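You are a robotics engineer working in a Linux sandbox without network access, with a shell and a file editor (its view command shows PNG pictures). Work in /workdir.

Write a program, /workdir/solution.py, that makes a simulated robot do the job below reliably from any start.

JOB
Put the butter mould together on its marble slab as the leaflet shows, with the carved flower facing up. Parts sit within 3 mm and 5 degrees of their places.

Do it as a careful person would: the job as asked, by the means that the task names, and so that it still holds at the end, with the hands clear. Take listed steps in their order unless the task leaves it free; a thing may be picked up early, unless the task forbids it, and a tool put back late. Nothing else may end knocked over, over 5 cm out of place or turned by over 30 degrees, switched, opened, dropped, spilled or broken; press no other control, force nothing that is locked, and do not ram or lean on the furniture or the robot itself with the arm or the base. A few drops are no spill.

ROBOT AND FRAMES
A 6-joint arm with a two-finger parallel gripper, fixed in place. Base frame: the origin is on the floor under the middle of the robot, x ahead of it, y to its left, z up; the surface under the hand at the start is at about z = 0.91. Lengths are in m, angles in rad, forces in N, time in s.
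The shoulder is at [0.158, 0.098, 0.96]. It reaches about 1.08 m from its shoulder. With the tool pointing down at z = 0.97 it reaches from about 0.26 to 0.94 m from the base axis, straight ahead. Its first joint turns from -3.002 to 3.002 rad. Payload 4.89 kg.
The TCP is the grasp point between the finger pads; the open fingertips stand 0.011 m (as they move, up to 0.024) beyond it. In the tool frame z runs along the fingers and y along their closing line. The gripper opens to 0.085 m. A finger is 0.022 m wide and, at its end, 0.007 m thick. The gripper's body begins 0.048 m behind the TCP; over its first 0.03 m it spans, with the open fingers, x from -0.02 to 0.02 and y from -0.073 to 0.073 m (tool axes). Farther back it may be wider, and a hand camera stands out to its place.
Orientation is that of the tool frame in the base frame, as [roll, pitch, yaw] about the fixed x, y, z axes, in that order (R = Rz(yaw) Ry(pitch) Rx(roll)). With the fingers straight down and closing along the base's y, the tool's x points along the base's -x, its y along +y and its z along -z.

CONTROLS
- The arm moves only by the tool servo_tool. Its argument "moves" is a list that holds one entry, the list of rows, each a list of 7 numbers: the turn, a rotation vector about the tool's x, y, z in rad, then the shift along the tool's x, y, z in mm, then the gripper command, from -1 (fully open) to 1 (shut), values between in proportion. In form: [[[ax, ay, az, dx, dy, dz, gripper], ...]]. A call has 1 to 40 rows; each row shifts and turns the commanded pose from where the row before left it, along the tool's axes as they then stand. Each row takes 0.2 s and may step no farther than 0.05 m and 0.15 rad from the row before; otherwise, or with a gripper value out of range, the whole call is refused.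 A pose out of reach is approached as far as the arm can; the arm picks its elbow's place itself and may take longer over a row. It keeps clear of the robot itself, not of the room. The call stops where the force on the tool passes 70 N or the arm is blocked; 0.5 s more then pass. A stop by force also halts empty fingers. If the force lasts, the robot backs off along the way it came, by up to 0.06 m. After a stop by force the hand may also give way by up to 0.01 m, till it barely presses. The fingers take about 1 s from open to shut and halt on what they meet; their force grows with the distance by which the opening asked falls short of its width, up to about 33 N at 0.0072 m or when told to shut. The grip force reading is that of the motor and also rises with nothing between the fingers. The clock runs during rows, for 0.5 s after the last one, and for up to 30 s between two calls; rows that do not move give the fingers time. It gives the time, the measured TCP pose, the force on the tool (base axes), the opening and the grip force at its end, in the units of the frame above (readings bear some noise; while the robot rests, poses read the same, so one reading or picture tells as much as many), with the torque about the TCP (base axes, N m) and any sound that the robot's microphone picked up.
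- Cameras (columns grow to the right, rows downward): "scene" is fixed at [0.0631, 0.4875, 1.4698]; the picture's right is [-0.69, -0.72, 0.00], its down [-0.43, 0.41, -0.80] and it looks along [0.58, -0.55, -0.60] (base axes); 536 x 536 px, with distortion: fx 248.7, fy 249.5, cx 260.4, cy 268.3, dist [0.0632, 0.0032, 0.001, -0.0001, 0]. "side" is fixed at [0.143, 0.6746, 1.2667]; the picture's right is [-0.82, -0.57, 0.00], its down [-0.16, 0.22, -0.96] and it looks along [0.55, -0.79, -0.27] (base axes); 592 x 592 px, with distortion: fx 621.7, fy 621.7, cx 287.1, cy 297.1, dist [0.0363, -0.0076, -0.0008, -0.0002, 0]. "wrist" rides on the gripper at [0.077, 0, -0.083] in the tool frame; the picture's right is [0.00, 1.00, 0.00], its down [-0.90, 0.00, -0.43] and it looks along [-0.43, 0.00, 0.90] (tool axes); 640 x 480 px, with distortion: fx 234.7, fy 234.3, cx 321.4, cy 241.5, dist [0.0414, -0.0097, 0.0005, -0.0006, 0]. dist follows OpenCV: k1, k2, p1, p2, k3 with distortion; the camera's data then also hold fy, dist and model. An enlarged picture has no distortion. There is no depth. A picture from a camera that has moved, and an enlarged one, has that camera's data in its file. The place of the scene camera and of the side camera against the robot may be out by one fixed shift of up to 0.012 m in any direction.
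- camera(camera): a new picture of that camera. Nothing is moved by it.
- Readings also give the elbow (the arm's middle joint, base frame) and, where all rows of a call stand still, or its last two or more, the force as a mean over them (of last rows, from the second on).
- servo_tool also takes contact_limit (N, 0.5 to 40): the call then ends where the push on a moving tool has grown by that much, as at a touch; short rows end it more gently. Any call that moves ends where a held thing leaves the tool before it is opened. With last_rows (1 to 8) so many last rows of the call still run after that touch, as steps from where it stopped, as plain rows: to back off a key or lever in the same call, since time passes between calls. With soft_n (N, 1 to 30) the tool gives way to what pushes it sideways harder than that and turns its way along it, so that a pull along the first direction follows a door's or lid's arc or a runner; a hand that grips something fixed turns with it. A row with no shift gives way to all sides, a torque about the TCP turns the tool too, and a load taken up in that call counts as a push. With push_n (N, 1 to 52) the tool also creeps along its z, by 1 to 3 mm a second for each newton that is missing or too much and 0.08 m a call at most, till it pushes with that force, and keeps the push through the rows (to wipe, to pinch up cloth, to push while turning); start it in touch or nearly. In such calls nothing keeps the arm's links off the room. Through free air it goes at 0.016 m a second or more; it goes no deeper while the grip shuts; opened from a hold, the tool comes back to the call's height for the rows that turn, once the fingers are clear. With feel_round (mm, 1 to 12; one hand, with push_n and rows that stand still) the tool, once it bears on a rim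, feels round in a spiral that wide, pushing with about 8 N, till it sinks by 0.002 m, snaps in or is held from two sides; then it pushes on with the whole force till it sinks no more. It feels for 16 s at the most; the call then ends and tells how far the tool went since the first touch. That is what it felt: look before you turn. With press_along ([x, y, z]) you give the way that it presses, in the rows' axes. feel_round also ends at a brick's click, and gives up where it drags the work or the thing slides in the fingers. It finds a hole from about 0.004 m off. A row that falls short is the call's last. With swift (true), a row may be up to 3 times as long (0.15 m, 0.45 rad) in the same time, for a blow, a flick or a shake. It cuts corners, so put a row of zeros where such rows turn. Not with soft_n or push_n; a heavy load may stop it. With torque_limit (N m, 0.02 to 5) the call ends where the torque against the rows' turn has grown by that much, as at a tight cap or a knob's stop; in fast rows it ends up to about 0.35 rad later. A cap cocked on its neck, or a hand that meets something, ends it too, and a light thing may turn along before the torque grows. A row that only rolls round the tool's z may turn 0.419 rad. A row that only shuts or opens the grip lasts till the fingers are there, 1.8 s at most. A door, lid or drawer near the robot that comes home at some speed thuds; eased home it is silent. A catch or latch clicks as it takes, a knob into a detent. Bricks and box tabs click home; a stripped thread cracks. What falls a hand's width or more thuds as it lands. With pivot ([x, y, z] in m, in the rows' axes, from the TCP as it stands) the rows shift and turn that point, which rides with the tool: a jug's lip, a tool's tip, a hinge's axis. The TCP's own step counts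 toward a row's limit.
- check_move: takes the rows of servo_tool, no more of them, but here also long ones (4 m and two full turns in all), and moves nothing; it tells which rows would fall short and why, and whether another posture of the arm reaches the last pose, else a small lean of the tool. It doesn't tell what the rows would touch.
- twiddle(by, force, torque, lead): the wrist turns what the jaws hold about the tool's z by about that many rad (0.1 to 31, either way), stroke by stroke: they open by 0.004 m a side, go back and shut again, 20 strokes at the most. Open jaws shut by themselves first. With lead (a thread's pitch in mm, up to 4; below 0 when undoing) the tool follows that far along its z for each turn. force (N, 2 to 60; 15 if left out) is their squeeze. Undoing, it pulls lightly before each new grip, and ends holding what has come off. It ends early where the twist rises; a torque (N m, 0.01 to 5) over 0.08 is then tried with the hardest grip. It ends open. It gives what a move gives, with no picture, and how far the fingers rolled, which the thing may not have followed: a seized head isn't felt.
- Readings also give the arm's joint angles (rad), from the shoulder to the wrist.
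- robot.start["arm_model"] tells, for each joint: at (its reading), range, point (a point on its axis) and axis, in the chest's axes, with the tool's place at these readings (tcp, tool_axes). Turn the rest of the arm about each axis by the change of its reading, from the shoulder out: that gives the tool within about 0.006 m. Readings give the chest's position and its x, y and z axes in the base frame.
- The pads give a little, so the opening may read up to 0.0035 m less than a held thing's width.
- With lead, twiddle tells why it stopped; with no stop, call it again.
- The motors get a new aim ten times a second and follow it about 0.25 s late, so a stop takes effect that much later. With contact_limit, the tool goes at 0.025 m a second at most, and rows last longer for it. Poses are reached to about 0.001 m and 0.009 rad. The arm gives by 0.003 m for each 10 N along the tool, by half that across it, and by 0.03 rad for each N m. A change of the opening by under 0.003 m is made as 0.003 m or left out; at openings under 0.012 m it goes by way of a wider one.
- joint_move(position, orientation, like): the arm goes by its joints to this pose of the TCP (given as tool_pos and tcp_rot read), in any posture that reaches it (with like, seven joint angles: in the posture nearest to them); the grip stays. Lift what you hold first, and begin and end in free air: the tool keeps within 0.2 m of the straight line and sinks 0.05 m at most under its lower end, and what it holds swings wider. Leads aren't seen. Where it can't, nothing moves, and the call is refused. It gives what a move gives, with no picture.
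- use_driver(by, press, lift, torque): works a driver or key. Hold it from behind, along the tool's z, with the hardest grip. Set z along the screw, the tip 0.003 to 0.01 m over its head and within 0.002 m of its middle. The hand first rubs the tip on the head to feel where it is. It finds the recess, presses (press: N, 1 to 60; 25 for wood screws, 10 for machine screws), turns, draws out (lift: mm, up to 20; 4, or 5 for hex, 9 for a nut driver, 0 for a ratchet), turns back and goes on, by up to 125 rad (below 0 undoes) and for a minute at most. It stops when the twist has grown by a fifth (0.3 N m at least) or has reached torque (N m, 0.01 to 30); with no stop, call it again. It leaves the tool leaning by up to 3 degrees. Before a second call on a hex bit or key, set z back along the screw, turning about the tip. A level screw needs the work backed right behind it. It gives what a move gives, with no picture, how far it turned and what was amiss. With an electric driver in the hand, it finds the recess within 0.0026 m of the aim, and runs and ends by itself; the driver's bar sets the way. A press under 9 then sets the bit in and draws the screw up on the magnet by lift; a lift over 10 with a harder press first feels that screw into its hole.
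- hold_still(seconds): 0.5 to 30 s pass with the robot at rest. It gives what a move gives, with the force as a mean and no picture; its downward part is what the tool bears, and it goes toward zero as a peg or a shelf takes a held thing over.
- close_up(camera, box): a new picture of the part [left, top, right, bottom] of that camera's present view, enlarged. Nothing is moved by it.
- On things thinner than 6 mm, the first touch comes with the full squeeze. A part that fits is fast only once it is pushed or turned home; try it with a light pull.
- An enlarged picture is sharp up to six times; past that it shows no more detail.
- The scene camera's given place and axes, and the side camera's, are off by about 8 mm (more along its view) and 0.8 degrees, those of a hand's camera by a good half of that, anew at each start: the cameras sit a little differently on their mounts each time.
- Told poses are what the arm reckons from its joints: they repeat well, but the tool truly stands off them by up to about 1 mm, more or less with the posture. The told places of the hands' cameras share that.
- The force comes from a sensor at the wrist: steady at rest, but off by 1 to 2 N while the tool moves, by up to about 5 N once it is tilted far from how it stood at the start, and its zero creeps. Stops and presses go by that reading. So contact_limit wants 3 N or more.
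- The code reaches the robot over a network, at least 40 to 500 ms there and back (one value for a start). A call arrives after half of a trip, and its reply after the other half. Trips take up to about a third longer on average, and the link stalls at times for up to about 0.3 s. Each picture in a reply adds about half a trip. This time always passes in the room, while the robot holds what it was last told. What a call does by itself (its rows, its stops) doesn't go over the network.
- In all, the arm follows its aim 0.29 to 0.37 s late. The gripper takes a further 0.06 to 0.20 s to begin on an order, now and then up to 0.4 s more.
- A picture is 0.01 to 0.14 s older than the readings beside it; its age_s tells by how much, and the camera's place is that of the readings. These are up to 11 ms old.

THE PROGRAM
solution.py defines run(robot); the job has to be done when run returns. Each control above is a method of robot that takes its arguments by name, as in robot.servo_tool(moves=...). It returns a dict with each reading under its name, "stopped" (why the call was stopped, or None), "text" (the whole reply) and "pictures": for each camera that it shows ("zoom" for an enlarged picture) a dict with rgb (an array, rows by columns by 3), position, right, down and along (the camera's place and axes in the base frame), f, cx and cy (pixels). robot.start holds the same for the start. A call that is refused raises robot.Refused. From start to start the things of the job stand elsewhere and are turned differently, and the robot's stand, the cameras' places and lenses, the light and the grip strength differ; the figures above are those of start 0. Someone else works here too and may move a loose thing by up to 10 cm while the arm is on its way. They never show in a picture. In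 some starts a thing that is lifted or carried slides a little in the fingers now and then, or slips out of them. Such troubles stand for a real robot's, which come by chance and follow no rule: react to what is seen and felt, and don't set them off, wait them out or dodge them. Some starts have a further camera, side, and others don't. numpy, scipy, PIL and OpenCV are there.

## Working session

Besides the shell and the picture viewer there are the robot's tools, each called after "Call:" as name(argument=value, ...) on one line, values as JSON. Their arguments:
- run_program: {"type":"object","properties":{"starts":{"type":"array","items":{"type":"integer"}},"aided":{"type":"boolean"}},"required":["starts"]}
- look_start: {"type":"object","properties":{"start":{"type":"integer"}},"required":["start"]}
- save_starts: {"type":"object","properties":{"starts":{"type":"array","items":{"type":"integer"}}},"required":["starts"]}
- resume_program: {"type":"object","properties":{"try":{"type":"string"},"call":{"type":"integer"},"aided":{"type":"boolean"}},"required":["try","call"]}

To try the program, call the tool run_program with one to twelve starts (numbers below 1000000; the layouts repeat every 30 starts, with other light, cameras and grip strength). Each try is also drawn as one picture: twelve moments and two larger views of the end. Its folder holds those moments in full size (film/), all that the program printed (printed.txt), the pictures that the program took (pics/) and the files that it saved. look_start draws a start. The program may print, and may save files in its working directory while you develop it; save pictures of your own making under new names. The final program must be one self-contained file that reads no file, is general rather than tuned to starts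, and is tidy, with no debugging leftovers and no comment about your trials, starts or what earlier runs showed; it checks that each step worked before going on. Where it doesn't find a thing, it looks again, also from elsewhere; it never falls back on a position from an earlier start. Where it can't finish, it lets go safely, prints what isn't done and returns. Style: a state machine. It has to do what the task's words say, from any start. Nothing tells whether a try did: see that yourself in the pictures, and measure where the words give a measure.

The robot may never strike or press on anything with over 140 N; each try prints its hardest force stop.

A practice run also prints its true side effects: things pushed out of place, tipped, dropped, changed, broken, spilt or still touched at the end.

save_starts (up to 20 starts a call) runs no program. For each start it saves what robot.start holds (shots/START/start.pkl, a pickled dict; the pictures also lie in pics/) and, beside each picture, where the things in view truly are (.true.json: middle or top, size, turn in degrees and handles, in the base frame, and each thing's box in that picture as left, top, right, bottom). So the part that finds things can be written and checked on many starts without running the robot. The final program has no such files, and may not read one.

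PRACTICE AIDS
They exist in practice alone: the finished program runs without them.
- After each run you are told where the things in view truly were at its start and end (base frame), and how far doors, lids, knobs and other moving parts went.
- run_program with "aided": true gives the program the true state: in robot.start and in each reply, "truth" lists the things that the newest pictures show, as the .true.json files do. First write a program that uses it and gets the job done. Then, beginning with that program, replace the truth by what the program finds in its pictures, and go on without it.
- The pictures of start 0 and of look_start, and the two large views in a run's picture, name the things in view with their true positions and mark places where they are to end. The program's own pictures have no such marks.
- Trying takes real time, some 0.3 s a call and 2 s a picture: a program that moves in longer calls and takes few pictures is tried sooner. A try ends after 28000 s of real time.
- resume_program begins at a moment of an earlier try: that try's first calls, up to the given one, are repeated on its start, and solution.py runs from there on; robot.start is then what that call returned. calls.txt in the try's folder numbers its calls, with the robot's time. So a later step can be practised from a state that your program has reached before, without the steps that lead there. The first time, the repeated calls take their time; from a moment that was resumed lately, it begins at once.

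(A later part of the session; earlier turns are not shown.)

```bash
cd /workdir && sed -n 860,1230p solution.py
```

```text
RELEASE = 7 * MM  # how much the fingers open to let go
HANDY = np.array([0.55, 0.05, COUNTER])  # the middle of the area that the arm reaches best

# The leaflet's order. Poses are in the slab's frame. Entry is the height over its place at which a part meets the
# others, home the height below which no rim can stop it, and drop the height at which the fingers have to let go.
PLACES = [Place("flower block", BLOCK, np.eye(4), 8 * MM, 4 * MM)]
PLACES += [Place("long wall", LONG_WALL, side @ shift([0, 32 * MM, -GROOVE * MM]), (18 + GROOVE) * MM)
           for side in (np.eye(4), HALF_TURN)]
PLACES += [Place("short wall", SHORT_WALL, side @ shift([55 * MM, 0, -GROOVE * MM]) @ turn(np.pi / 2 * Z), 66 * MM)
           for side in (np.eye(4), HALF_TURN)]
PLACES += [Place("collar", COLLAR, shift((50 - GROOVE) * MM * Z), 16 * MM, 14 * MM, 12 * MM),
           Place("presser", PRESSER, shift(18 * MM * Z), (48 - GROOVE) * MM, 20 * MM)]


class Part:
    """A thing on the counter, with the place in the mould that it has been seen to fill."""

    def __init__(self, shape, T):
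        self.shape, self.pose, self.place = shape, T, None
        self.moves = 0  # how often it has been put aside

    def __iter__(self):
        return iter((self.shape, self.pose))

    @property
    def middle(self):
        return apply(self.pose, self.shape.middle)

    @property
    def up(self):
        return up_axis(self.pose)


def make_grip(tip, closing, approach, width, spare):
    """A grip in a part's frame, from the point between the fingertips (mm, like width and spare)."""
    tcp = np.asarray(tip) * MM - approach * fingertip(width * MM)
    tool = pose(tcp, np.transpose([np.cross(closing, approach), closing, approach]))
    return Grip(tool, width * MM, min(width + spare, 85) * MM)


def upright_grips(shape, awkward=False):
    """Grips from above, the better ones first; if asked, also awkward ones that only do for moving a part aside."""
    spots, width, spares = {
        BLOCK: ([(x, 0, 5) for x in (0, 15, -15, 28, -28)], 50, (16, 9)),
        LONG_WALL: ([(x, 0, 55.5) for x in (20, 0, 32, -20, -32) + (56, -56) * awkward], 12, (16, 8)),
        SHORT_WALL: ([(0, 0, 44), (0, 0, 50)], 10, (16, 7)),
        COLLAR: ([(0, 45, 6), (0, -45, 6)], 12, (16, 8)),
        PRESSER: ([(0, 0, 62)], 35, (20,))}[shape]
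    crosswise = {COLLAR: [(0, 75, 6), (0, -75, 6)], PRESSER: spots}.get(shape, []) * awkward
    spots = [(spot, 0) for spot in spots] + [(spot, np.pi / 2) for spot in crosswise]
    pitches = np.array((0, 15, -15, 30, -30) + (45, -45, 60, -60) * awkward) * DEG
    for pitch, (spot, yaw), spare in itertools.product(pitches, spots, spares):
        tip = spot + 11 * abs(np.sin(pitch)) * Z
        grip = make_grip(tip, -Y, -np.cos(pitch) * Z - np.sin(pitch) * X, width, spare)
        for side in (0, np.pi):
            yield grip._replace(tool=turn((yaw + side) * Z) @ grip.tool)


def turning_grips(shape, up, then, slants=(45, 35, 55)):
    """Slanted grips that hold a part both with one axis up and, after a quarter turn, with another."""
    body = shape.high[:2].max(0), shape.low[:2].min(0)
    middle, half = (body[0] + body[1]) / 2 / MM, (body[0] - body[1]) / 2 / MM
    closing = np.cross(up, then)
    width = round(2 * abs(half @ closing))
    for depth, inset, slant, spare, sign in itertools.product(
            (28, 20, 15, 12.5, 9.7, 7.7), (45, 25, 13), np.array(slants) * DEG, (18, 9), (1, -1)):
        approach = -np.cos(slant) * up - np.sin(slant) * then
        tip = middle + up * (abs(half @ up) - depth + 11 * np.sin(slant)) + then * (abs(half @ then) - inset)
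        if shape is PRESSER and depth < 10 and inset < 20:
            yield make_grip(KNOB + depth * approach, sign * closing, approach, 35, spare)
        elif shape is not PRESSER and depth < 2 * abs(half @ up) - 2 and inset < abs(half @ then) and width < 76:
            yield make_grip(tip, sign * closing, approach, width, spare)


def next_up(part):
    """The axes that may point up after the next quarter turn of a part that has to be set upright."""
    if part.shape is SHORT_WALL:
        return [Z, -Z]
    return [Z] if part.up[0] or part.shape is PRESSER else [X, -X]


class Planner:
    """Chooses poses and ways that the arm reaches and that keep clear of everything known."""

    LIFT, DRAG = 0.08, 0.045

    def __init__(self, arm):
        self.arm, self.ground, self.things = arm, None, []
        self.avoid = []  # tool poses at which the hand met something unseen

    def others(self, thing):
        return [other for other in self.things if other is not thing]

    def reach(self, tool, care=1.0):
        return self.arm.kinematics.solve(tool, self.arm.joints, care)

    def shuns(self, tool):
        return any(norm((tool - T)[:2, 3]) < 0.02 and apart(tool, T)[1] < 0.2 for T in self.avoid)

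    def margin(self, shape, T, skip=None, room=4 * MM):
        """Above 1 where a shape has all the room that it should have, below 0 where it collides."""
        points = apply(T, shape.skin)
        margins = [self.ground.height(points).min() / (room / 2), self.ground.distance(points).min() / (15 * MM)]
        return min(margins + [gap(shape, T, *thing) / room for thing in self.others(skip)])

    def tool_margin(self, tool, opening, skip=None, room=4 * MM, care=1.0):
        """The margin of the hand and of the arm behind it."""
        joints = self.reach(tool, care)
        if joints is None:
            return -np.inf
        _, axes, points = self.arm.kinematics.forward(joints)
        corners = [*points[2:5], points[5] - 0.1 * axes[5], points[5]]
        links = np.concatenate([np.linspace(a, b, 6) for a, b in zip(corners, corners[1:])])
        free = [self.ground.distance(links), self.ground.height(links)]
        free += [shape.distance(apply(inv(T), links)) for shape, T in self.others(skip)]
        return min((np.min(free) - 0.05) / (15 * MM), self.margin(gripper(round(opening / MM)), tool, skip, room))

    def lifts(self, tool):
        """Two tool poses on the way up from a grip; the upper lies nearer to the base where the arm needs that."""
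        tops = [shift(self.LIFT * Z - pull * outward(tool[:3, 3])) @ tool for pull in (0, 0.015, 0.03, 0.05)]
        return shift(0.025 * Z) @ tool, next((top for top in tops if self.reach(top) is not None), tops[0])

    def grip_margin(self, part, grip, T, opening, enough):
        """The margin of a grip on a part at a pose, and on the way down to it."""
        tool = T @ grip.tool
        margin = self.tool_margin(tool, grip.width, part)
        if margin <= enough or self.shuns(tool):
            return -np.inf
        low, top = self.lifts(tool)
        for stop in (tool, low, top):
            margin = min(margin, self.tool_margin(stop, opening, part))
            if margin <= enough:
                return margin
        if norm((top - low)[:2, 3]) > MM:
            margin = min(margin, *(self.margin(part.shape, blend(low, top, share) @ inv(grip.tool), part)
                                   for share in (0.3, 0.6, 1)))
        return margin

    def choose(self, part, options, least=0.3):
        """Of grips, each with some goals: the first pair that leaves room at both ends, else the roomiest, or None."""
        best, choice = least, None
        for grip, goals in options:
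            if gap(gripper(round(grip.width / MM)), grip.tool, part.shape, np.eye(4)) < -0.8 * MM:
                continue
            taking = self.grip_margin(part, grip, part.pose, grip.opening, best)
            for goal in goals if taking > best else ():
                margin = min(taking, self.grip_margin(part, grip, goal, grip.width + RELEASE, best))
                if margin > best:
                    best, choice = margin, (grip, goal)
                if best >= min(taking, 1):
                    break
            if best >= 1:
                break
        return choice

    def put_aside(self, part):
        """A grip and a pose on a free spot: upright, or a quarter turn nearer to that, or with room for that turn."""
        lying = part.up[2] != 1 and part.shape is not COLLAR
        if part.pose[2, 2] > 0.3 or not lying:
            goals = self.resting_poses(part, Z)
            choice = self.choose(part, ((grip, goals) for grip in upright_grips(part.shape, awkward=True)))
            if choice or not lying:
                return choice
        ways = [zip(turning_grips(part.shape, part.up, up), itertools.repeat(self.resting_poses(part, up)))
                for up in next_up(part)]
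        turns = list(itertools.chain(*zip(*ways)))
        return self.choose(part, turns, 0.5) or self.make_room(part, [grip for grip, _ in turns])

    def make_room(self, part, later_grips):
        """A grip and a pose for moving a part, as it lies, to where there is room for one of some other grips."""
        def roomy(T):
            return any(self.grip_margin(part, grip, T, grip.opening, 0.7) > 0.7 for grip in later_grips)

        goals = self.resting_poses(part, part.up)
        goals = list(itertools.islice(filter(roomy, goals), 8)) or goals
        return self.choose(part, ((grip, goals) for side in (X, -X, Y, -Y, Z, -Z) if not side @ part.up
                                  for grip in turning_grips(part.shape, part.up, side, (0, 20, 35, 50))))

    def drag_ways(self, part):
        """Level ways on which a part slides into more room, the best first."""
        def room(way):
            T = shift(way) @ part.pose
            return min(self.ground.distance(apply(T, part.shape.skin)).min(),
                       *(2 * gap(part.shape, T, *thing, within=0.1) for thing in self.others(part)))

        ways, now = [turn(angle * DEG * Z)[:3, 0] * self.DRAG for angle in range(0, 360, 30)], room(np.zeros(3))
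        ways = [way for way in ways if room(way) > now + 5 * MM and room(0.3 * way) > now - 2 * MM]
        return sorted(ways, key=lambda way: 0.5 * norm(part.middle + way - HANDY) - room(way))

    def drag(self, part):
        """A tool pose with the shut fingertips on top of a part, and a way to draw it from there; or None."""
        for way, ahead in itertools.product(self.drag_ways(part), (0.2, 0, 0.5, 0.8, 1, 1.3, 1.6)):
            over = part.middle + ahead * way + Z
            depth = part.shape.entry(apply(inv(part.pose), over[None]), -part.pose[2:3, :3])[0]
            for lean, yaw in itertools.product((0, 20, 35) if depth < 2 else (), np.arange(4) * np.pi / 2):
                tool = (shift(over - depth * Z) @ turn(lean * DEG * np.cross(Z, way) / self.DRAG)
                        @ turn((np.arctan2(way[1], way[0]) + yaw) * Z) @ DOWN @ shift(-fingertip(0) * Z))
                stops = [tool, shift(way) @ tool, self.lifts(tool)[1]]
                if not self.shuns(tool) and all(self.tool_margin(stop, 0, part) > 0.5 for stop in stops):
                    return tool, way
        return None

    def free_spots(self, part):
        """Roomy spots of bare counter well within reach."""
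        room = ndimage.distance_transform_edt(self.ground.bare)[::10, ::10] * CELL
        spots = GRID[::10, ::10].reshape(-1, 3) + COUNTER * Z
        clear = np.min([shape.distance(apply(inv(T), spots)) for shape, T in self.others(part)], 0)
        room = np.min([room.ravel() + 0.02, clear, self.ground.distance(spots) - 0.02], 0)
        costs = norm(spots - part.middle, axis=1) + 4 * np.maximum(norm(spots - HANDY, axis=1) - 0.15, 0)
        costs += 40 * np.maximum(0.11 - room, 0)
        chosen = []
        for index in np.argsort(costs):
            if len(chosen) < 3 and room[index] > 0.07 and all(norm(spots[index] - spot) > 0.1 for spot in chosen):
                chosen.append(spots[index])
        return chosen

    def resting_poses(self, part, up):
        """Poses on free spots with an axis of the part pointing up, those that need the least turning first."""
        rest = standing(part.shape, pose(axes=Rotation.align_vectors([Z], [up])[0].as_matrix()))
        turned = sorted((turn(yaw * DEG * Z) @ rest for yaw in range(0, 360, 45)), key=lambda T: apart(T, part.pose)[1])
        poses = [shift(spot) @ T for spot in self.free_spots(part) for T in turned]
        return [T for T in poses if self.margin(part.shape, shift(5 * MM * Z) @ T, part) >= 1]

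    def way(self, goal, load=None, held=None):
        """Corners of the lowest and shortest way to a tool pose that is free; else of the least cramped."""
        start, best, choice = self.arm.aim, np.inf, None
        ways = [[goal]]
        for lift, pull in sorted(itertools.product((0, 0.04, 0.08, 0.14, 0.2), (0, 0.08, 0.18)), key=sum):
            level = max(start[2, 3], goal[2, 3]) + lift
            ways.append([shift((level - T[2, 3]) * Z - pull * outward(T[:3, 3]) * (norm(T[:2, 3]) > 0.55)) @ T
                         for T in (start, goal)] + [goal])
        for corners in ways:
            path = self.arm.path(corners, 0.03)
            cramp = 0 if path else np.inf
            for tool in itertools.takewhile(lambda _: cramp < best, path or []):
                margin = self.tool_margin(tool, self.arm.width, load, 12 * MM, 0.6)
                if load:
                    margin = min(margin, self.margin(load.shape, tool @ held, load, 12 * MM))
                cramp += max(0.8 - margin, 0) ** 2
            if cramp < best - 0.05:
                best, choice = cramp, corners
            if best < 0.05:
                break
        if choice is None:
            raise Trouble("no way leads there")
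        return choice


def outward(point):
    return np.r_[point[:2] / norm(point[:2]), 0]


def leaning(place, yaw, lean):
    """A tool pose that points down, or leans away from the base."""
    return shift(place) @ turn(lean * DEG * np.cross(outward(np.asarray(place)), Z)) @ turn(yaw * DEG * Z) @ DOWN


# ---------------------------------------------------------------- the job

FLAT = [2 * MM, 2 * MM, 0.5 * MM, 0.003, 0.003, 0.02]  # how far the slab may be off where it was last seen
HOVER = 12 * MM  # how far over the other parts a part is lined up


class Eye:
    """Takes pictures with the hand camera."""

    LEVEL = COUNTER + 0.3

    def __init__(self, arm, planner):
        self.arm, self.planner = arm, planner
        told = inv(arm.pose) @ camera_pose(arm.robot.start["pictures"]["wrist"])
        along = told[:3, 2] * (1 - Y) / norm(told[:3, 2] * (1 - Y))
        self.mount = Mount(pose(told[:3, 3] * (1 - Y), np.transpose([Y, np.cross(along, Y), along])))
        self.lens = self.view(arm.robot.start["pictures"]["wrist"])

    def view(self, picture, width=None):
        return View(picture, self.mount, self.arm.width if width is None else width)

    def picture(self):
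        return self.arm.robot.camera(camera="wrist")["pictures"]["wrist"]

    def pixels(self, tool, points):
        return self.lens.pixels(apply(inv(tool @ self.mount.told @ self.mount.error), points))

    def close_up(self, points, border=16):
        """An enlarged view that takes in some points."""
        pixels, size = self.pixels(self.arm.pose, points), np.array(self.lens.rgb.shape[1::-1])
        low, high = np.clip([pixels.min(0) - border, pixels.max(0) + border], 0, size)
        extent = size * np.clip(((high - low) / size).max(), 1 / 6, 0.9)
        low = np.clip((low + high - extent) / 2, 0, size - extent)
        box = [int(value) for value in (*low, *(low + extent))]
        return self.view(self.arm.robot.close_up(camera="wrist", box=box)["pictures"]["zoom"])

    def vantage(self, point, offset):
        """A tool pose, above everything, from which the camera sees a point from about a given side."""
        options = []
        for nearer, yaw, lean in itertools.product((0, 0.04, 0.08, 0.13, 0.2), range(-165, 180, 30), (0, 20)):
            eye = point + offset - nearer * outward(point - HANDY)
            tool = leaning(eye, yaw, lean)
            tool[:3, 3] = np.r_[(eye - tool[:3, :3] @ self.mount.told[:3, 3])[:2], self.LEVEL]
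            column, row = (self.pixels(tool, point) - self.lens.centre) / self.lens.focal
            in_view = abs(column) < 0.55 and -0.6 < row < -0.02
            joints = self.planner.reach(tool) if in_view and not self.planner.shuns(tool) else None
            if joints is not None:
                sight = np.linspace(point, apply(tool, self.mount.told[:3, 3]), 12)[2:]
                hidden = self.planner.ground.distance(sight).min() < 0.01
                roll = abs(joints[-1] - self.arm.joints[-1])
                options.append((25 * nearer + lean / 30 + 4 * hidden + 0.6 * min(roll, np.pi) + 0.1 * roll, tool))
        if not options:
            raise Trouble("a part is too far away to look at")
        return min(options, key=lambda option: option[0])[1]


class Job:
    """The state machine: each state is a method that returns the next state, or None at the end."""

    # Tool x, y, yaw and lean for the pictures that map the counter.
    SURVEY = [(0.72, -0.2, 90, 0), (0.5, -0.3, 0, 0), (0.5, 0, 0, 0), (0.5, 0.28, 0, 0), (0.78, -0.02, 0, 0),
              (0.74, 0.2, -90, 0), (0.88, 0.05, -130, 20), (0.87, -0.17, -170, 20)]
    # Tool yaw and pitch for the pictures of the slab that calibrate the camera.
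    SIGHTS = [(-100, 15), (0, 25), (0, 0), (100, 15)]
    # Sideways steps (mm, along and across a part) that are tried when it stands on a rim.
    NUDGES = [(0, 0), (0, 0.9), (0, -0.9), (1, 0), (-1, 0), (1, 0.9), (-1, -0.9), (-1, 0.9), (1, -0.9),
              (0, 1.8), (0, -1.8), (2, 0), (-2, 0), (2, 1), (-2, -1), (-2, 1), (2, -1)]
    ROUNDS = [3, 9, len(NUDGES)]  # how many of them are tried after each lining up
    MOST_TROUBLES, MOST_STEPS, MOST_MOVES = 14, 260, 6

    def __init__(self, robot):
        self.arm = Arm(robot)
        self.planner = Planner(self.arm)
        self.eye = Eye(self.arm, self.planner)
        self.slab, self.parts = None, []
        self.part = self.place = self.grip = None  # what is being worked on
        self.held = None  # the part's pose in the tool frame, while the fingers hold it
        self.goal = None  # where it is to go: in the slab's frame if it has a place, else in the base frame
        self.seat = None  # the same in the frame of the arm's readings
        self.doubts = []  # points where a closer look showed no part, or one for which there was no grip
        self.troubles = self.surveys = self.rounds = 0

    def run(self):
        state = self.survey
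        for _ in range(self.MOST_STEPS):
            state = self.step(state)
            if state is None or self.troubles >= self.MOST_TROUBLES:
                break
        self.step(self.let_go)
        self.step(self.finish)
        for place in self.open_places():
            print(f"Not done: the {place.name} is not in its place.")

    def step(self, state):
        try:
            return state()
        except (Trouble, ValueError, self.arm.robot.Refused) as trouble:
            print(f"{state.__name__}: {trouble}")
            self.troubles += 1
            self.arm.aim = self.arm.pose
            return self.recover

    # ---- helpers

    def open_places(self):
        return [place for place in PLACES if not any(part.place is place for part in self.parts)]

    def doubted(self, part):
        return sum(norm(part.middle - point) < 0.02 for point in self.doubts)

    def travel(self, goal):
        load = self.part if self.held is not None else None
        arrived = self.arm.swing(self.planner.way(goal, load, self.held), 0.03 if load else 0.04)
        if load:
```

```bash
cd /workdir && sed -n 1230,1586p solution.py
```

```text
        if load:
            self.feel_hold()
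        if not arrived:
            self.planner.avoid.append(goal)
            raise Trouble("the arm was stopped on its way")

    def lift(self):
        low, top = self.planner.lifts(self.arm.aim)
        self.arm.slide(low, 0.007)
        self.arm.slide(top, 0.015)

    def rise(self):
        """Goes up to the level for looking, and nearer to the base where the arm needs that."""
        for level in (min(self.arm.pose[2, 3] + 0.07, Eye.LEVEL), Eye.LEVEL):
            goals = [shift((level - self.arm.aim[2, 3]) * Z - pull * outward(self.arm.aim[:3, 3])) @ self.arm.aim
                     for pull in np.arange(0, 0.2, 0.02)]
            self.arm.slide(next((goal for goal in goals if self.planner.reach(goal) is not None), goals[0]), 0.04)

    def give_up_grip(self, reason):
        self.doubts.append(self.part.middle)
        self.planner.avoid.append(self.part.pose @ self.grip.tool)
        raise Trouble(reason)

    def feel_hold(self):
        self.part.pose = self.arm.pose @ self.held
        if self.arm.width < 5 * MM:
            self.held = None
            raise Trouble("the part has slipped out of the fingers")

    def look_at_hold(self):
        """Measures how the part sits between the fingers."""
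        shape, pads = self.part.shape, (fingertip(self.grip.width) - 5 * MM) * Z
        points = apply(self.held, shape.skin)
        view = self.eye.close_up(apply(self.arm.pose, points[points[:, 0] > -15 * MM]), 24)
        held, frame = settle(view, shape, self.held, pads), view.tool @ shift(pads)
        spins = (0, 4, -4, 9, -9, 15, -15) if shape is PRESSER else (0,)  # a round knob can also spin
        spread = [MM, 0.5 * MM, 0.5 * MM, 0.006, 0.006, 0.03 if shape is PRESSER else 0.006]
        fits = [fit(shape, view.tool @ held @ turn(spin * DEG * Z), [view], spread, 2.4 * MM, frame=view.tool)
                for spin in spins]
        if max(f.share for f in fits) < (0.5 if shape is PRESSER else 0.7):
            for roll, pitch in itertools.product((0, 8, -8, 16, -16), (0, 7, -7)):
                guess = view.tool @ about(pads, (roll * X + pitch * Y) * DEG) @ held
                fits.append(fit(shape, guess, [view], [3 * MM, MM, 3 * MM, 0.1, 0.1, 0.03], 6 * MM, frame=frame))
        seen = max(fits, key=lambda f: f.share)
        if seen.share < 0.4:
            raise Trouble("the part has shifted too far in the fingers")
        self.part.pose, self.held = seen.pose, inv(view.tool) @ seen.pose

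    def height(self):
        """How far the held part stands over its seat."""
        return apply(self.arm.pose @ self.held, self.part.shape.middle)[2] - apply(self.seat, self.part.shape.middle)[2]

    def views_of(self, thing, across):
        """Close views of a thing from two opposite sides."""
        views = []
        for side in sorted((across, -across), key=lambda side: (thing.middle - self.arm.aim[:3, 3]) @ side):
            self.travel(self.eye.vantage(thing.middle, 0.11 * side))
            views.append(self.eye.close_up(np.vstack([apply(T, shape.skin) for shape, T in (thing, self.part)])))
        return views

    def move_slab(self, T):
        for part in self.parts:
            if part.place:
                part.pose = T @ inv(self.slab.pose) @ part.pose
        self.slab.pose = T

    def look_at_slab(self, views, reach=3 * MM):
        seen = fit(SLAB, self.slab.pose, views, FLAT, reach, self.parts)
        if seen.share < 0.5:
            raise Trouble("the slab is no longer where it was seen")
        self.move_slab(seen.pose)

    def seats(self, shape):
        """The open places for a shape, each with the ways round in which the shape fills it."""
        turns = [np.eye(4)] if shape is LONG_WALL else [np.eye(4), HALF_TURN]
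        return [(place, place.pose @ T) for place in self.open_places() if place.shape is shape for T in turns]

    def fills(self, place, goal, views, rival):
        """Whether the pictures show the part in a place, about as well as a rival fit; it then counts as put there."""
        part, seat = self.part, self.slab.pose @ goal
        seen = fit(part.shape, seat, views, [3 * MM] * 3 + [0.03] * 3, 2.4 * MM, self.planner.others(part))
        distance, angle = apart(seat, seen.pose)
        shows = seen.share > (0.4 if part.shape is PRESSER else 0.5) and seen.evidence > 0.7 * rival.evidence
        right_way_up = part.shape is not BLOCK or flower_sign(seen.pose, views) > 0
        if shows and right_way_up and distance < 2.8 * MM and angle < 3 * DEG:
            part.place, part.pose = place, seat
        return part.place is place

    def calibrate(self, views):
        """Looks at the slab from several sides, to learn how the camera truly sits and where the slab lies."""
        for slab, _, _ in search(SLAB, views, 1, []):
            views = []
            for yaw, pitch in self.SIGHTS:
                tools = [shift(slab[:3, 3]) @ turn(yaw * DEG * Z) @ DOWN @ turn(tilt * DEG * Y)
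                         @ shift(-apply(self.eye.mount.told, 0.28 * Z)) for tilt in (pitch, 25, 35, 15, 0)]
                tool = next((tool for tool in tools if self.planner.reach(tool) is not None), None)
                if tool is not None and self.arm.swing([tool]):
                    views.append(self.eye.close_up(apply(slab, SLAB.skin), 30))
            if len(views) > 2:
                slab, misfit = calibrate(self.eye.mount, slab, views)
                if misfit < 1.5 * MM:
                    return slab
        raise Trouble("the slab is not seen clearly")

    # ---- states

    def survey(self):
        """Maps the counter and finds the slab and the loose parts; each time from somewhat other places."""
        self.rise()
        self.arm.opening = 0.085
        inward, twist = 0.05 * (self.surveys % 4), (0, 25, -25)[self.surveys % 3]
        self.surveys += 1
        pictures = []
        for x, y, yaw, lean in self.SURVEY:
            over = (1 - inward) * np.array([x, y]) + inward * HANDY[:2]
            stop = leaning([*over, Eye.LEVEL + 0.01], yaw + twist, lean)
            if self.planner.reach(stop) is not None and self.arm.swing([stop]):
                pictures.append(self.eye.picture())
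        if self.slab is None:
            self.eye.mount.balance([self.eye.view(picture) for picture in pictures])
            views = [self.eye.view(picture) for picture in pictures]
            self.arm.kinematics.spare_shoulder(counter_is_near(views))
            self.slab = Part(SLAB, self.calibrate(views))
        views = [self.eye.view(picture) for picture in pictures]
        loose = [part for part in self.parts if not part.place]
        self.parts = [part for part in self.parts if part.place]
        if fit(SLAB, self.slab.pose, views, FLAT, 3 * MM, self.parts).share < 0.7:
            for T, _, _ in search(SLAB, views, 1, []):
                self.move_slab(min(T, T @ HALF_TURN, key=lambda T: apart(T, self.slab.pose)[1]))
        leaflet = Part(LEAFLET, find_leaflet(views))
        for thorough, shape in itertools.product((False, True), (COLLAR, BLOCK, PRESSER, LONG_WALL, SHORT_WALL)):
            count = sum(place.shape is shape for place in PLACES) - sum(part.shape is shape for part in self.parts)
            if count:
                hints = [part.pose for part in loose if part.shape is shape]
                hints += [self.slab.pose @ goal for _, goal in self.seats(shape) if thorough]
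                found = search(shape, views, count, [leaflet, self.slab, *self.parts], hints, self.doubts, thorough)
                self.parts += [Part(shape, seen.pose) for seen in found]
        self.planner.things = [self.slab, *self.parts]
        self.planner.ground = Ground(views, self.planner.things, leaflet.pose)
        return self.choose

    def choose(self):
        """Takes up the leaflet's next step, with the fitting part that is nearest to the slab."""
        if not self.open_places():
            return None
        place = self.open_places()[0]
        loose = [part for part in self.parts if part.shape is place.shape and not part.place]
        if not loose:
            raise Trouble(f"the {place.name} is not in sight")
        self.part = min(loose, key=lambda part: norm(part.middle - self.slab.middle) + self.doubted(part))
        return self.inspect

    def inspect(self):
        """Looks at the part from both sides, to tell exactly how it stands."""
        part, others = self.part, self.planner.others(self.part)
        views = self.views_of(part, outward(part.pose[:3, 2 if part.up[1] else 1]))
        seen = identify(part.shape, part.pose, views, others, 7 * MM)
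        if seen.share < 0.6:
            seen = max([seen, *search(part.shape, views, 1, others, thorough=True)], key=lambda f: f.evidence)
        if any(self.fills(place, goal, views, seen) for place, goal in self.seats(part.shape)):
            return self.choose
        if seen.share < 0.5 or seen.evidence < 50:
            self.doubts.append(part.middle)
            raise Trouble("the part is no longer where it was seen")
        part.pose = seen.pose
        flipped = part.pose @ about(part.shape.middle, np.pi * Y)
        if part.shape is BLOCK and flower_sign(flipped, views) > flower_sign(part.pose, views):
            part.pose = flipped
        if part.shape in (SHORT_WALL, COLLAR) and part.pose[2, 2] < 0:
            part.pose = flipped
        return self.plan

    def plan(self):
        """Chooses a grip, and where the part goes with it: into the mould, or first to a free spot."""
        part, planner = self.part, self.planner
        if part.pose[2, 2] > 0.5:
            seats = self.seats(part.shape)
            goals = [self.slab.pose @ shift(place.drop * Z) @ goal for place, goal in seats]
            options = ((grip, goals) for grip in upright_grips(part.shape))
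            choice = planner.choose(part, options, 0.05 if part.moves else 0.3)
            if choice:
                self.grip = choice[0]
                self.place, self.goal = next(seat for seat, goal in zip(seats, goals) if goal is choice[1])
                return self.take
        choice = planner.put_aside(part) if part.moves < self.MOST_MOVES else None
        if choice:
            self.place, (self.grip, self.goal) = None, choice
            return self.take
        if self.doubted(part) and part.moves < self.MOST_MOVES and (part.up[2] != 1 or part.shape in (BLOCK, COLLAR)):
            return self.drag
        self.doubts.append(part.middle)
        planner.avoid.clear()
        raise Trouble("no grip leaves room for the hand")

    def drag(self):
        """Draws a lying part into more room, with the shut fingertips pressed lightly on it."""
        arm, choice = self.arm, self.planner.drag(self.part)
        if choice is None:
            self.planner.avoid.clear()
            raise Trouble("the part can be neither gripped nor drawn aside")
        tool, way = choice
        arm.opening = 0
        self.travel(self.planner.lifts(tool)[1])
        self.planner.avoid.append(tool)
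        if not arm.slide(shift(0.02 * Z) @ tool, 0.005, contact_limit=5):
            raise Trouble("the fingers met something on their way down")
        if arm.slide(shift(-5 * MM * Z) @ tool, 0.001, contact_limit=3):
            raise Trouble("the fingers did not meet the part")
        start = arm.aim
        arm.follow([start] * 5 + arm.line(start, shift(way) @ start, 0.0015),
                   push_n=6, press_along=(-start[2, :3]).tolist(), contact_limit=15)
        arm.aim = arm.pose
        self.part.pose = shift((arm.pose - start)[:3, 3] * (1 - Z)) @ self.part.pose
        self.part.moves += 1
        self.lift()
        return self.inspect

    def take(self):
        """Grips the part and lifts it, looking again on the way down to it."""
        arm, part, grip = self.arm, self.part, self.grip
        arm.opening = grip.opening
        self.travel(self.planner.lifts(part.pose @ grip.tool)[1])
        for height, step in ((0.025, 0.005), (0, 0.003)):
            view = self.eye.close_up(apply(part.pose, part.shape.skin))
            spread = [2 * MM, 2 * MM, 0.5 * MM, 0.006, 0.006, 0.03]
            seen = fit(part.shape, part.pose, [view], spread, 4 * MM, self.planner.others(part))
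            if seen.share < 0.5:
                self.give_up_grip("the part is no longer where it was seen")
            part.pose = seen.pose
            goal = shift(height * Z) @ arm.pose @ inv(view.tool) @ part.pose @ grip.tool
            if not arm.slide(goal, step, contact_limit=5) and apart(arm.pose, goal)[0] > 3 * MM:
                self.give_up_grip("the fingers met something on their way down")
        arm.set_fingers(0, 5)
        if abs(arm.width + MM - grip.width) > 3.5 * MM:
            self.give_up_grip("the fingers did not close on the part as planned")
        self.held = from_six(to_six(inv(arm.pose) @ goal) * [1, 0, 1, 0, 1, 0]) @ inv(grip.tool)
        self.lift()
        self.feel_hold()
        return self.carry if self.place else self.set_down

    def carry(self):
        """Brings the part over its place."""
        self.travel(shift((self.place.entry + HOVER + 0.02) * Z) @ self.slab.pose @ self.goal @ inv(self.held))
        self.rounds = 0
        return self.line_up

    def line_up(self):
        """Lines the part up with its place, by sight."""
        arm, hover = self.arm, shift((self.place.entry + HOVER) * Z)
        for _ in range(5):
            self.look_at_hold()
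            view = self.eye.close_up(apply(self.slab.pose, SLAB.skin))
            self.look_at_slab([view])
            self.seat = arm.pose @ inv(view.tool) @ self.slab.pose @ self.goal
            tool = shift(self.place.drop * Z) @ self.seat @ inv(self.held)
            if self.planner.tool_margin(tool, self.grip.width + RELEASE, self.part, care=0.6) < -0.25:
                raise Trouble("the part has slid so far that the hand would not clear the mould")
            distance, angle = apart(arm.pose @ self.held, hover @ self.seat)
            if distance < 1.5 * MM and angle < 0.7 * DEG:
                break
            arm.slide(hover @ self.seat @ inv(self.held) @ inv(arm.pose) @ arm.aim, 0.008)
            self.feel_hold()
        return self.insert

    def insert(self):
        """Lowers the part by feel. On a rim it is tried a little to the side, and after that lined up anew."""
        arm, place = self.arm, self.place
        centre, lowest = arm.aim[:3, 3], self.height()
        nudges = allowed = self.NUDGES[:self.ROUNDS[self.rounds]]
        while True:
            depth = self.height() - (place.drop or -1.5 * MM)
            through = arm.slide(shift(-depth * Z) @ arm.aim, 0.0012, contact_limit=4)
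            self.feel_hold()
            if through or self.height() < place.home:
                return self.release
            if self.height() < lowest - 4 * MM:
                centre, lowest, nudges = arm.aim[:3, 3], self.height(), allowed
            if not nudges:
                break
            raised = shift(3 * MM * Z) @ arm.aim
            aside = (centre - raised[:3, 3]) * (1 - Z) + self.seat[:3, :2] @ nudges[0] * MM
            arm.follow([raised, shift(aside) @ raised, shift(aside) @ raised])
            nudges = nudges[1:]
        self.rounds += 1
        if self.rounds == len(self.ROUNDS):
            raise Trouble("the part does not go in")
        arm.slide(shift((place.entry + HOVER - self.height()) * Z) @ arm.aim, 0.004)
        self.feel_hold()
        return self.line_up

    def set_down(self):
        """Stands the part on a free spot of the counter."""
        arm = self.arm
        self.seat = self.goal
        self.travel(shift(0.04 * Z) @ self.seat @ inv(self.held))
        with contextlib.suppress(Trouble):
            self.look_at_hold()
        arm.slide(shift(0.015 * Z) @ self.seat @ inv(self.held) @ inv(arm.pose) @ arm.aim, 0.008)
        arm.slide(shift(-(self.height() + 6 * MM) * Z) @ arm.aim, 0.001, contact_limit=3)
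        self.feel_hold()
        if self.height() > 12 * MM:
            self.planner.avoid.append(self.seat @ inv(self.held))
            raise Trouble("something lies on the free spot")
        self.place = None
        self.part.moves += 1
        return self.release

    def release(self):
        self.arm.set_fingers(self.grip.width + RELEASE, 4)
        self.held = None
        self.lift()
        return self.check if self.place else self.inspect

    def check(self):
        """Looks from two sides whether the part sits in its place."""
        part = self.part
        part.pose = self.slab.pose @ self.goal
        views = self.views_of(self.slab, outward(part.pose[:3, 1]))
        self.look_at_slab(views)
        rival = identify(part.shape, part.pose, views, self.planner.others(part), 7 * MM)
        if not self.fills(self.place, self.goal, views, rival):
            raise Trouble(f"the {self.place.name} does not sit in its place")
        return self.choose

    def recover(self):
        """Backs away, puts down what the hand still holds, and looks at everything anew."""
        arm, part = self.arm, self.part
        if self.held is None or arm.width < 5 * MM:
            self.held = None
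            arm.set_fingers(max(arm.width, self.grip.opening if self.grip else 0))
            return self.survey
        if arm.pose[2, 3] < Eye.LEVEL - 0.1:
            self.lift()
        self.feel_hold()
        grip = self.grip._replace(tool=inv(self.held))
        for goal in itertools.chain(*(self.planner.resting_poses(part, up) for up in (Z, part.up))):
            if self.planner.grip_margin(part, grip, goal, grip.width + RELEASE, 0.3) > 0.3:
                self.goal = goal
                return self.set_down
        return self.let_go

    def let_go(self):
        """Lowers what the hand still holds until it rests on something, and opens the fingers."""
        arm = self.arm
        if self.held is not None:
            arm.slide(shift((COUNTER - arm.aim[2, 3]) * Z) @ arm.aim, 0.003, contact_limit=4)
            self.held = None
        arm.set_fingers(min(arm.width + 12 * MM, 0.085))
        return self.survey

    def finish(self):
        """Takes the hand clear."""
        self.rise()


def run(robot):
    Job(robot).run()
```

```bash
cd /workdir && cp solution.py final_candidate_1.py && ls runs/028_start76 runs/028_start76/film && head -60 runs/028_start76/log.txt | cut -c1-220
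```

```text
runs/028_start76:
calls.txt
data.pkl
film
film.png
fit_030_BLOCK.jpg
fit_033_BLOCK.jpg
fit_035_BLOCK.jpg
fit_042_BLOCK.jpg
fit_043_SLAB.jpg
fit_045_BLOCK.jpg
fit_046_SLAB.jpg
fit_054_BLOCK.jpg
fit_054_SLAB.jpg
fit_058_LONG_WALL.jpg
fit_069_LONG_WALL.jpg
fit_080_LONG_WALL.jpg
fit_082_LONG_WALL.jpg
fit_084_LONG_WALL.jpg
fit_091_LONG_WALL.jpg
fit_100_LONG_WALL.jpg
fit_102_LONG_WALL.jpg
fit_104_LONG_WALL.jpg
fit_110_LONG_WALL.jpg
fit_119_LONG_WALL.jpg
fit_121_LONG_WALL.jpg
fit_123_LONG_WALL.jpg
fit_130_LONG_WALL.jpg
fit_131_SLAB.jpg
fit_133_LONG_WALL.jpg
fit_134_SLAB.jpg
fit_142_LONG_WALL.jpg
fit_142_SLAB.jpg
fit_146_LONG_WALL.jpg
fit_148_LONG_WALL.jpg
fit_150_LONG_WALL.jpg
fit_156_LONG_WALL.jpg
fit_157_SLAB.jpg
fit_159_LONG_WALL.jpg
fit_160_SLAB.jpg
fit_168_LONG_WALL.jpg
fit_168_SLAB.jpg
fit_172_SHORT_WALL.jpg
fit_174_SHORT_WALL.jpg
fit_176_SHORT_WALL.jpg
fit_182_SHORT_WALL.jpg
fit_183_SLAB.jpg
fit_185_SHORT_WALL.jpg
fit_186_SLAB.jpg
fit_195_SHORT_WALL.jpg
fit_195_SLAB.jpg
fit_199_SHORT_WALL.jpg
fit_201_SHORT_WALL.jpg
fit_203_SHORT_WALL.jpg
fit_210_SHORT_WALL.jpg
fit_211_SLAB.jpg
fit_213_SHORT_WALL.jpg
fit_214_SLAB.jpg
fit_223_SHORT_WALL.jpg
fit_223_SLAB.jpg
fit_227_COLLAR.jpg
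fit_230_COLLAR.jpg
fit_232_COLLAR.jpg
fit_238_COLLAR.jpg
fit_239_SLAB.jpg
fit_241_COLLAR.jpg
fit_242_SLAB.jpg
fit_250_COLLAR.jpg
fit_250_SLAB.jpg
fit_254_PRESSER.jpg
fit_256_PRESSER.jpg
fit_258_PRESSER.jpg
fit_264_PRESSER.jpg
fit_265_SLAB.jpg
fit_267_PRESSER.jpg
fit_268_SLAB.jpg
fit_277_PRESSER.jpg
fit_277_SLAB.jpg
fit_301_PRESSER.jpg
log.txt
pics
printed.txt
solution.py

runs/028_start76/film:
00_0s.png
01_30s.png
02_62s.png
03_115s.png
04_163s.png
05_229s.png
06_302s.png
07_380s.png
08_472s.png
09_592s.png
10_747s.png
11_896s.png
survey #0 t0 
   found [('SLAB', [564.0, -250.0, 928.0], [0.0, 0.0, 1.0]), ('COLLAR', [418.0, 137.0, 925.0], [0.0, 0.0, 1.0]), ('BLOCK', [513.0, 299.0, 930.0], [0.0, 0.0, 1.0]), ('PRESSER', [595.0, 291.0, 963.0], [0.0, 0.0, 1.0]), ('L
choose #26 t74 
inspect #26 t74 BLOCK
    identify 0.97 [-1.56  1.96 -0.54  0.    0.   -0.12]
   pose [511.28 297.24 929.02] [0. 0. 1.] tilt 0.0
plan #30 t115 BLOCK
   grip [ 33.48   0.    28.29  23.49   0.   178.46] 66 -> flower block
take #30 t115 BLOCK
    #31 t126 40  [-21.04  -0.97 -76.76  -0.05  -0.24  -0.05] F [-0.1  0.3  0.1] M [-0.04  0.    0.  ] w66.6 
    #32 t127 1  [-21.02  -0.77 -76.76   0.06  -0.18  -0.11] F [0.  0.4 0.1] M [-0.04  0.03 -0.01] w66.6 
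    fit #33 BLOCK 0.94 [ 0.15 -0.48  0.18 -0.01  0.02 -0.04]
    #34 t131 12 {'contact_limit': 5} [ -7.51  -0.95 -25.44   0.07  -0.17  -0.15] F [-0.3 -0.2  0.1] M [ 0.02 -0.02  0.01] w66.6 
    fit #35 BLOCK 0.94 [-0.03  0.03  0.13 -0.01  0.03  0.  ]
    #36 t135 10 {'contact_limit': 5} [-1.35 -0.56 -0.37  0.07 -0.13 -0.15] F [0.2 0.  0.6] M [ 0.03  0.04 -0.02] w66.6 
    #37 t137 5  [-1.39 -0.66 -0.46  0.07 -0.13 -0.15] F [0.4 0.2 0.5] M [-0.08  0.08 -0.04] w49.9 
    #38 t139 5   F [ 0.1  0.6 -1.4] M [-0.1   0.02 -0.02] w49.9 
    #39 t141 5   F [ 0.4  0.5 -1.2] M [-0.08  0.07 -0.02] w49.9 
carry #39 t141 BLOCK
line_up #41 t153 BLOCK
    SLID [ 0.96  0.   -1.97  0.   -4.    0.  ]
    fit #42 BLOCK 0.67 [ 0.12 -0.29 -0.23 -0.08 -0.06  0.03]
    fit #42 BLOCK 0.88 [ 0.44 -0.02 -2.59 -0.24 -3.1  -0.33]
    fit #42 BLOCK 0.88 [-0.98 -0.02  0.92 -0.21  3.57 -0.32]
    fit #42 BLOCK 0.71 [ 1.22 -1.47 -2.78 -2.06 -5.23  1.19]
    fit #42 BLOCK 0.87 [ 0.52 -3.3  -2.37 -7.49 -3.12  2.48]
    fit #42 BLOCK 0.88 [-0.87 -3.09  1.14 -7.43  3.53  2.46]
    fit #42 BLOCK 0.70 [ 0.38 -0.3  -0.52 -4.25 -1.57 -0.65]
    fit #42 BLOCK 0.89 [ 0.45  3.25 -2.37  6.98 -2.97 -3.11]
    fit #42 BLOCK 0.88 [-0.95  3.06  1.12  7.02  3.65 -3.11]
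    fit #42 BLOCK 0.74 [ 0.52  0.12 -0.37  3.56 -1.59  0.28]
    fit #42 BLOCK 0.52 [-0.09 -2.18  3.03 -7.19  3.27  1.51]
    fit #42 BLOCK 0.60 [-0.66 -4.28 -1.63 -5.93 -0.92  3.95]
    fit #42 BLOCK 0.56 [ 0.3  -0.7   2.24 -5.77  1.55 -0.18]
    fit #42 BLOCK 0.74 [ 0.02  2.61  2.93 11.05  3.68 -1.91]
    fit #42 BLOCK 0.36 [-0.05  1.18  1.71  3.92  2.75 -1.29]
    fit #42 BLOCK 0.73 [0.19 0.7  2.45 8.14 2.18 0.34]
    fit #43 SLAB 0.97 [-0.26 -0.06  0.03  0.02 -0.11  0.05]
    fit #45 BLOCK 0.88 [-0.05  0.02 -0.02  0.02 -0.02  0.02]
    fit #46 SLAB 0.82 [-0.18 -0.12 -0.12  0.04 -0.01 -0.03]
insert #46 t156 BLOCK
    #47 t162 20 {'contact_limit': 4} [-0.24 -0.69  0.28 -0.18  0.2   0.01] F [-0.6  0.8  0.5] M [-0.04 -0.14  0.1 ] w49.9 stopped in row 20: the force on the tool changed by as much 
release #47 t162 BLOCK
check #50 t168 BLOCK
    fit #54 SLAB 0.87 [-0.22  1.12 -0.33  0.13  0.04 -0.03]
    fit #54 BLOCK 0.85 [-2.12 -1.62 -0.01  0.01 -0.02 -0.05]
    fit #54 BLOCK 0.85 [-0.    0.    0.    0.01  0.   -0.  ]
    fit #54 BLOCK 0.85 [ 0.03  0.02 -5.99  0.02  0.01 -0.  ]
    fit #54 BLOCK 0.85 [-0.03 -0.01  6.    0.    0.01 -0.  ]
    fit #54 BLOCK 0.81 [ 0.03  1.23  0.15  8.02 -0.18  0.02]
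    fit #54 BLOCK 0.84 [-0.02 -1.31  0.09 -8.28  0.12 -0.04]
    fit #54 BLOCK 0.80 [ 0.37 -0.02 -0.14 -0.04  8.62  0.05]
    fit #54 BLOCK 0.85 [ 1.34 -0.02  0.1  -0.12 -8.56 -0.02]
    fit #54 BLOCK 0.83 [ 0.01 -0.01 -0.01 -0.    0.    0.  ]
    fit #54 BLOCK 0.80 [-0.59 -0.55  0.33 -0.05  0.03 -0.02]
   result [ 0.  0.  0. -0.  0.  0.] True
choose #54 t178 
inspect #54 t178 LONG_WALL
    identify 0.20 [  1.37 -15.2   -2.04 -11.88  -1.83   1.62]
    identify 0.80 [ 0.05 -0.13 -0.   -0.19 -0.04 -0.18]
```

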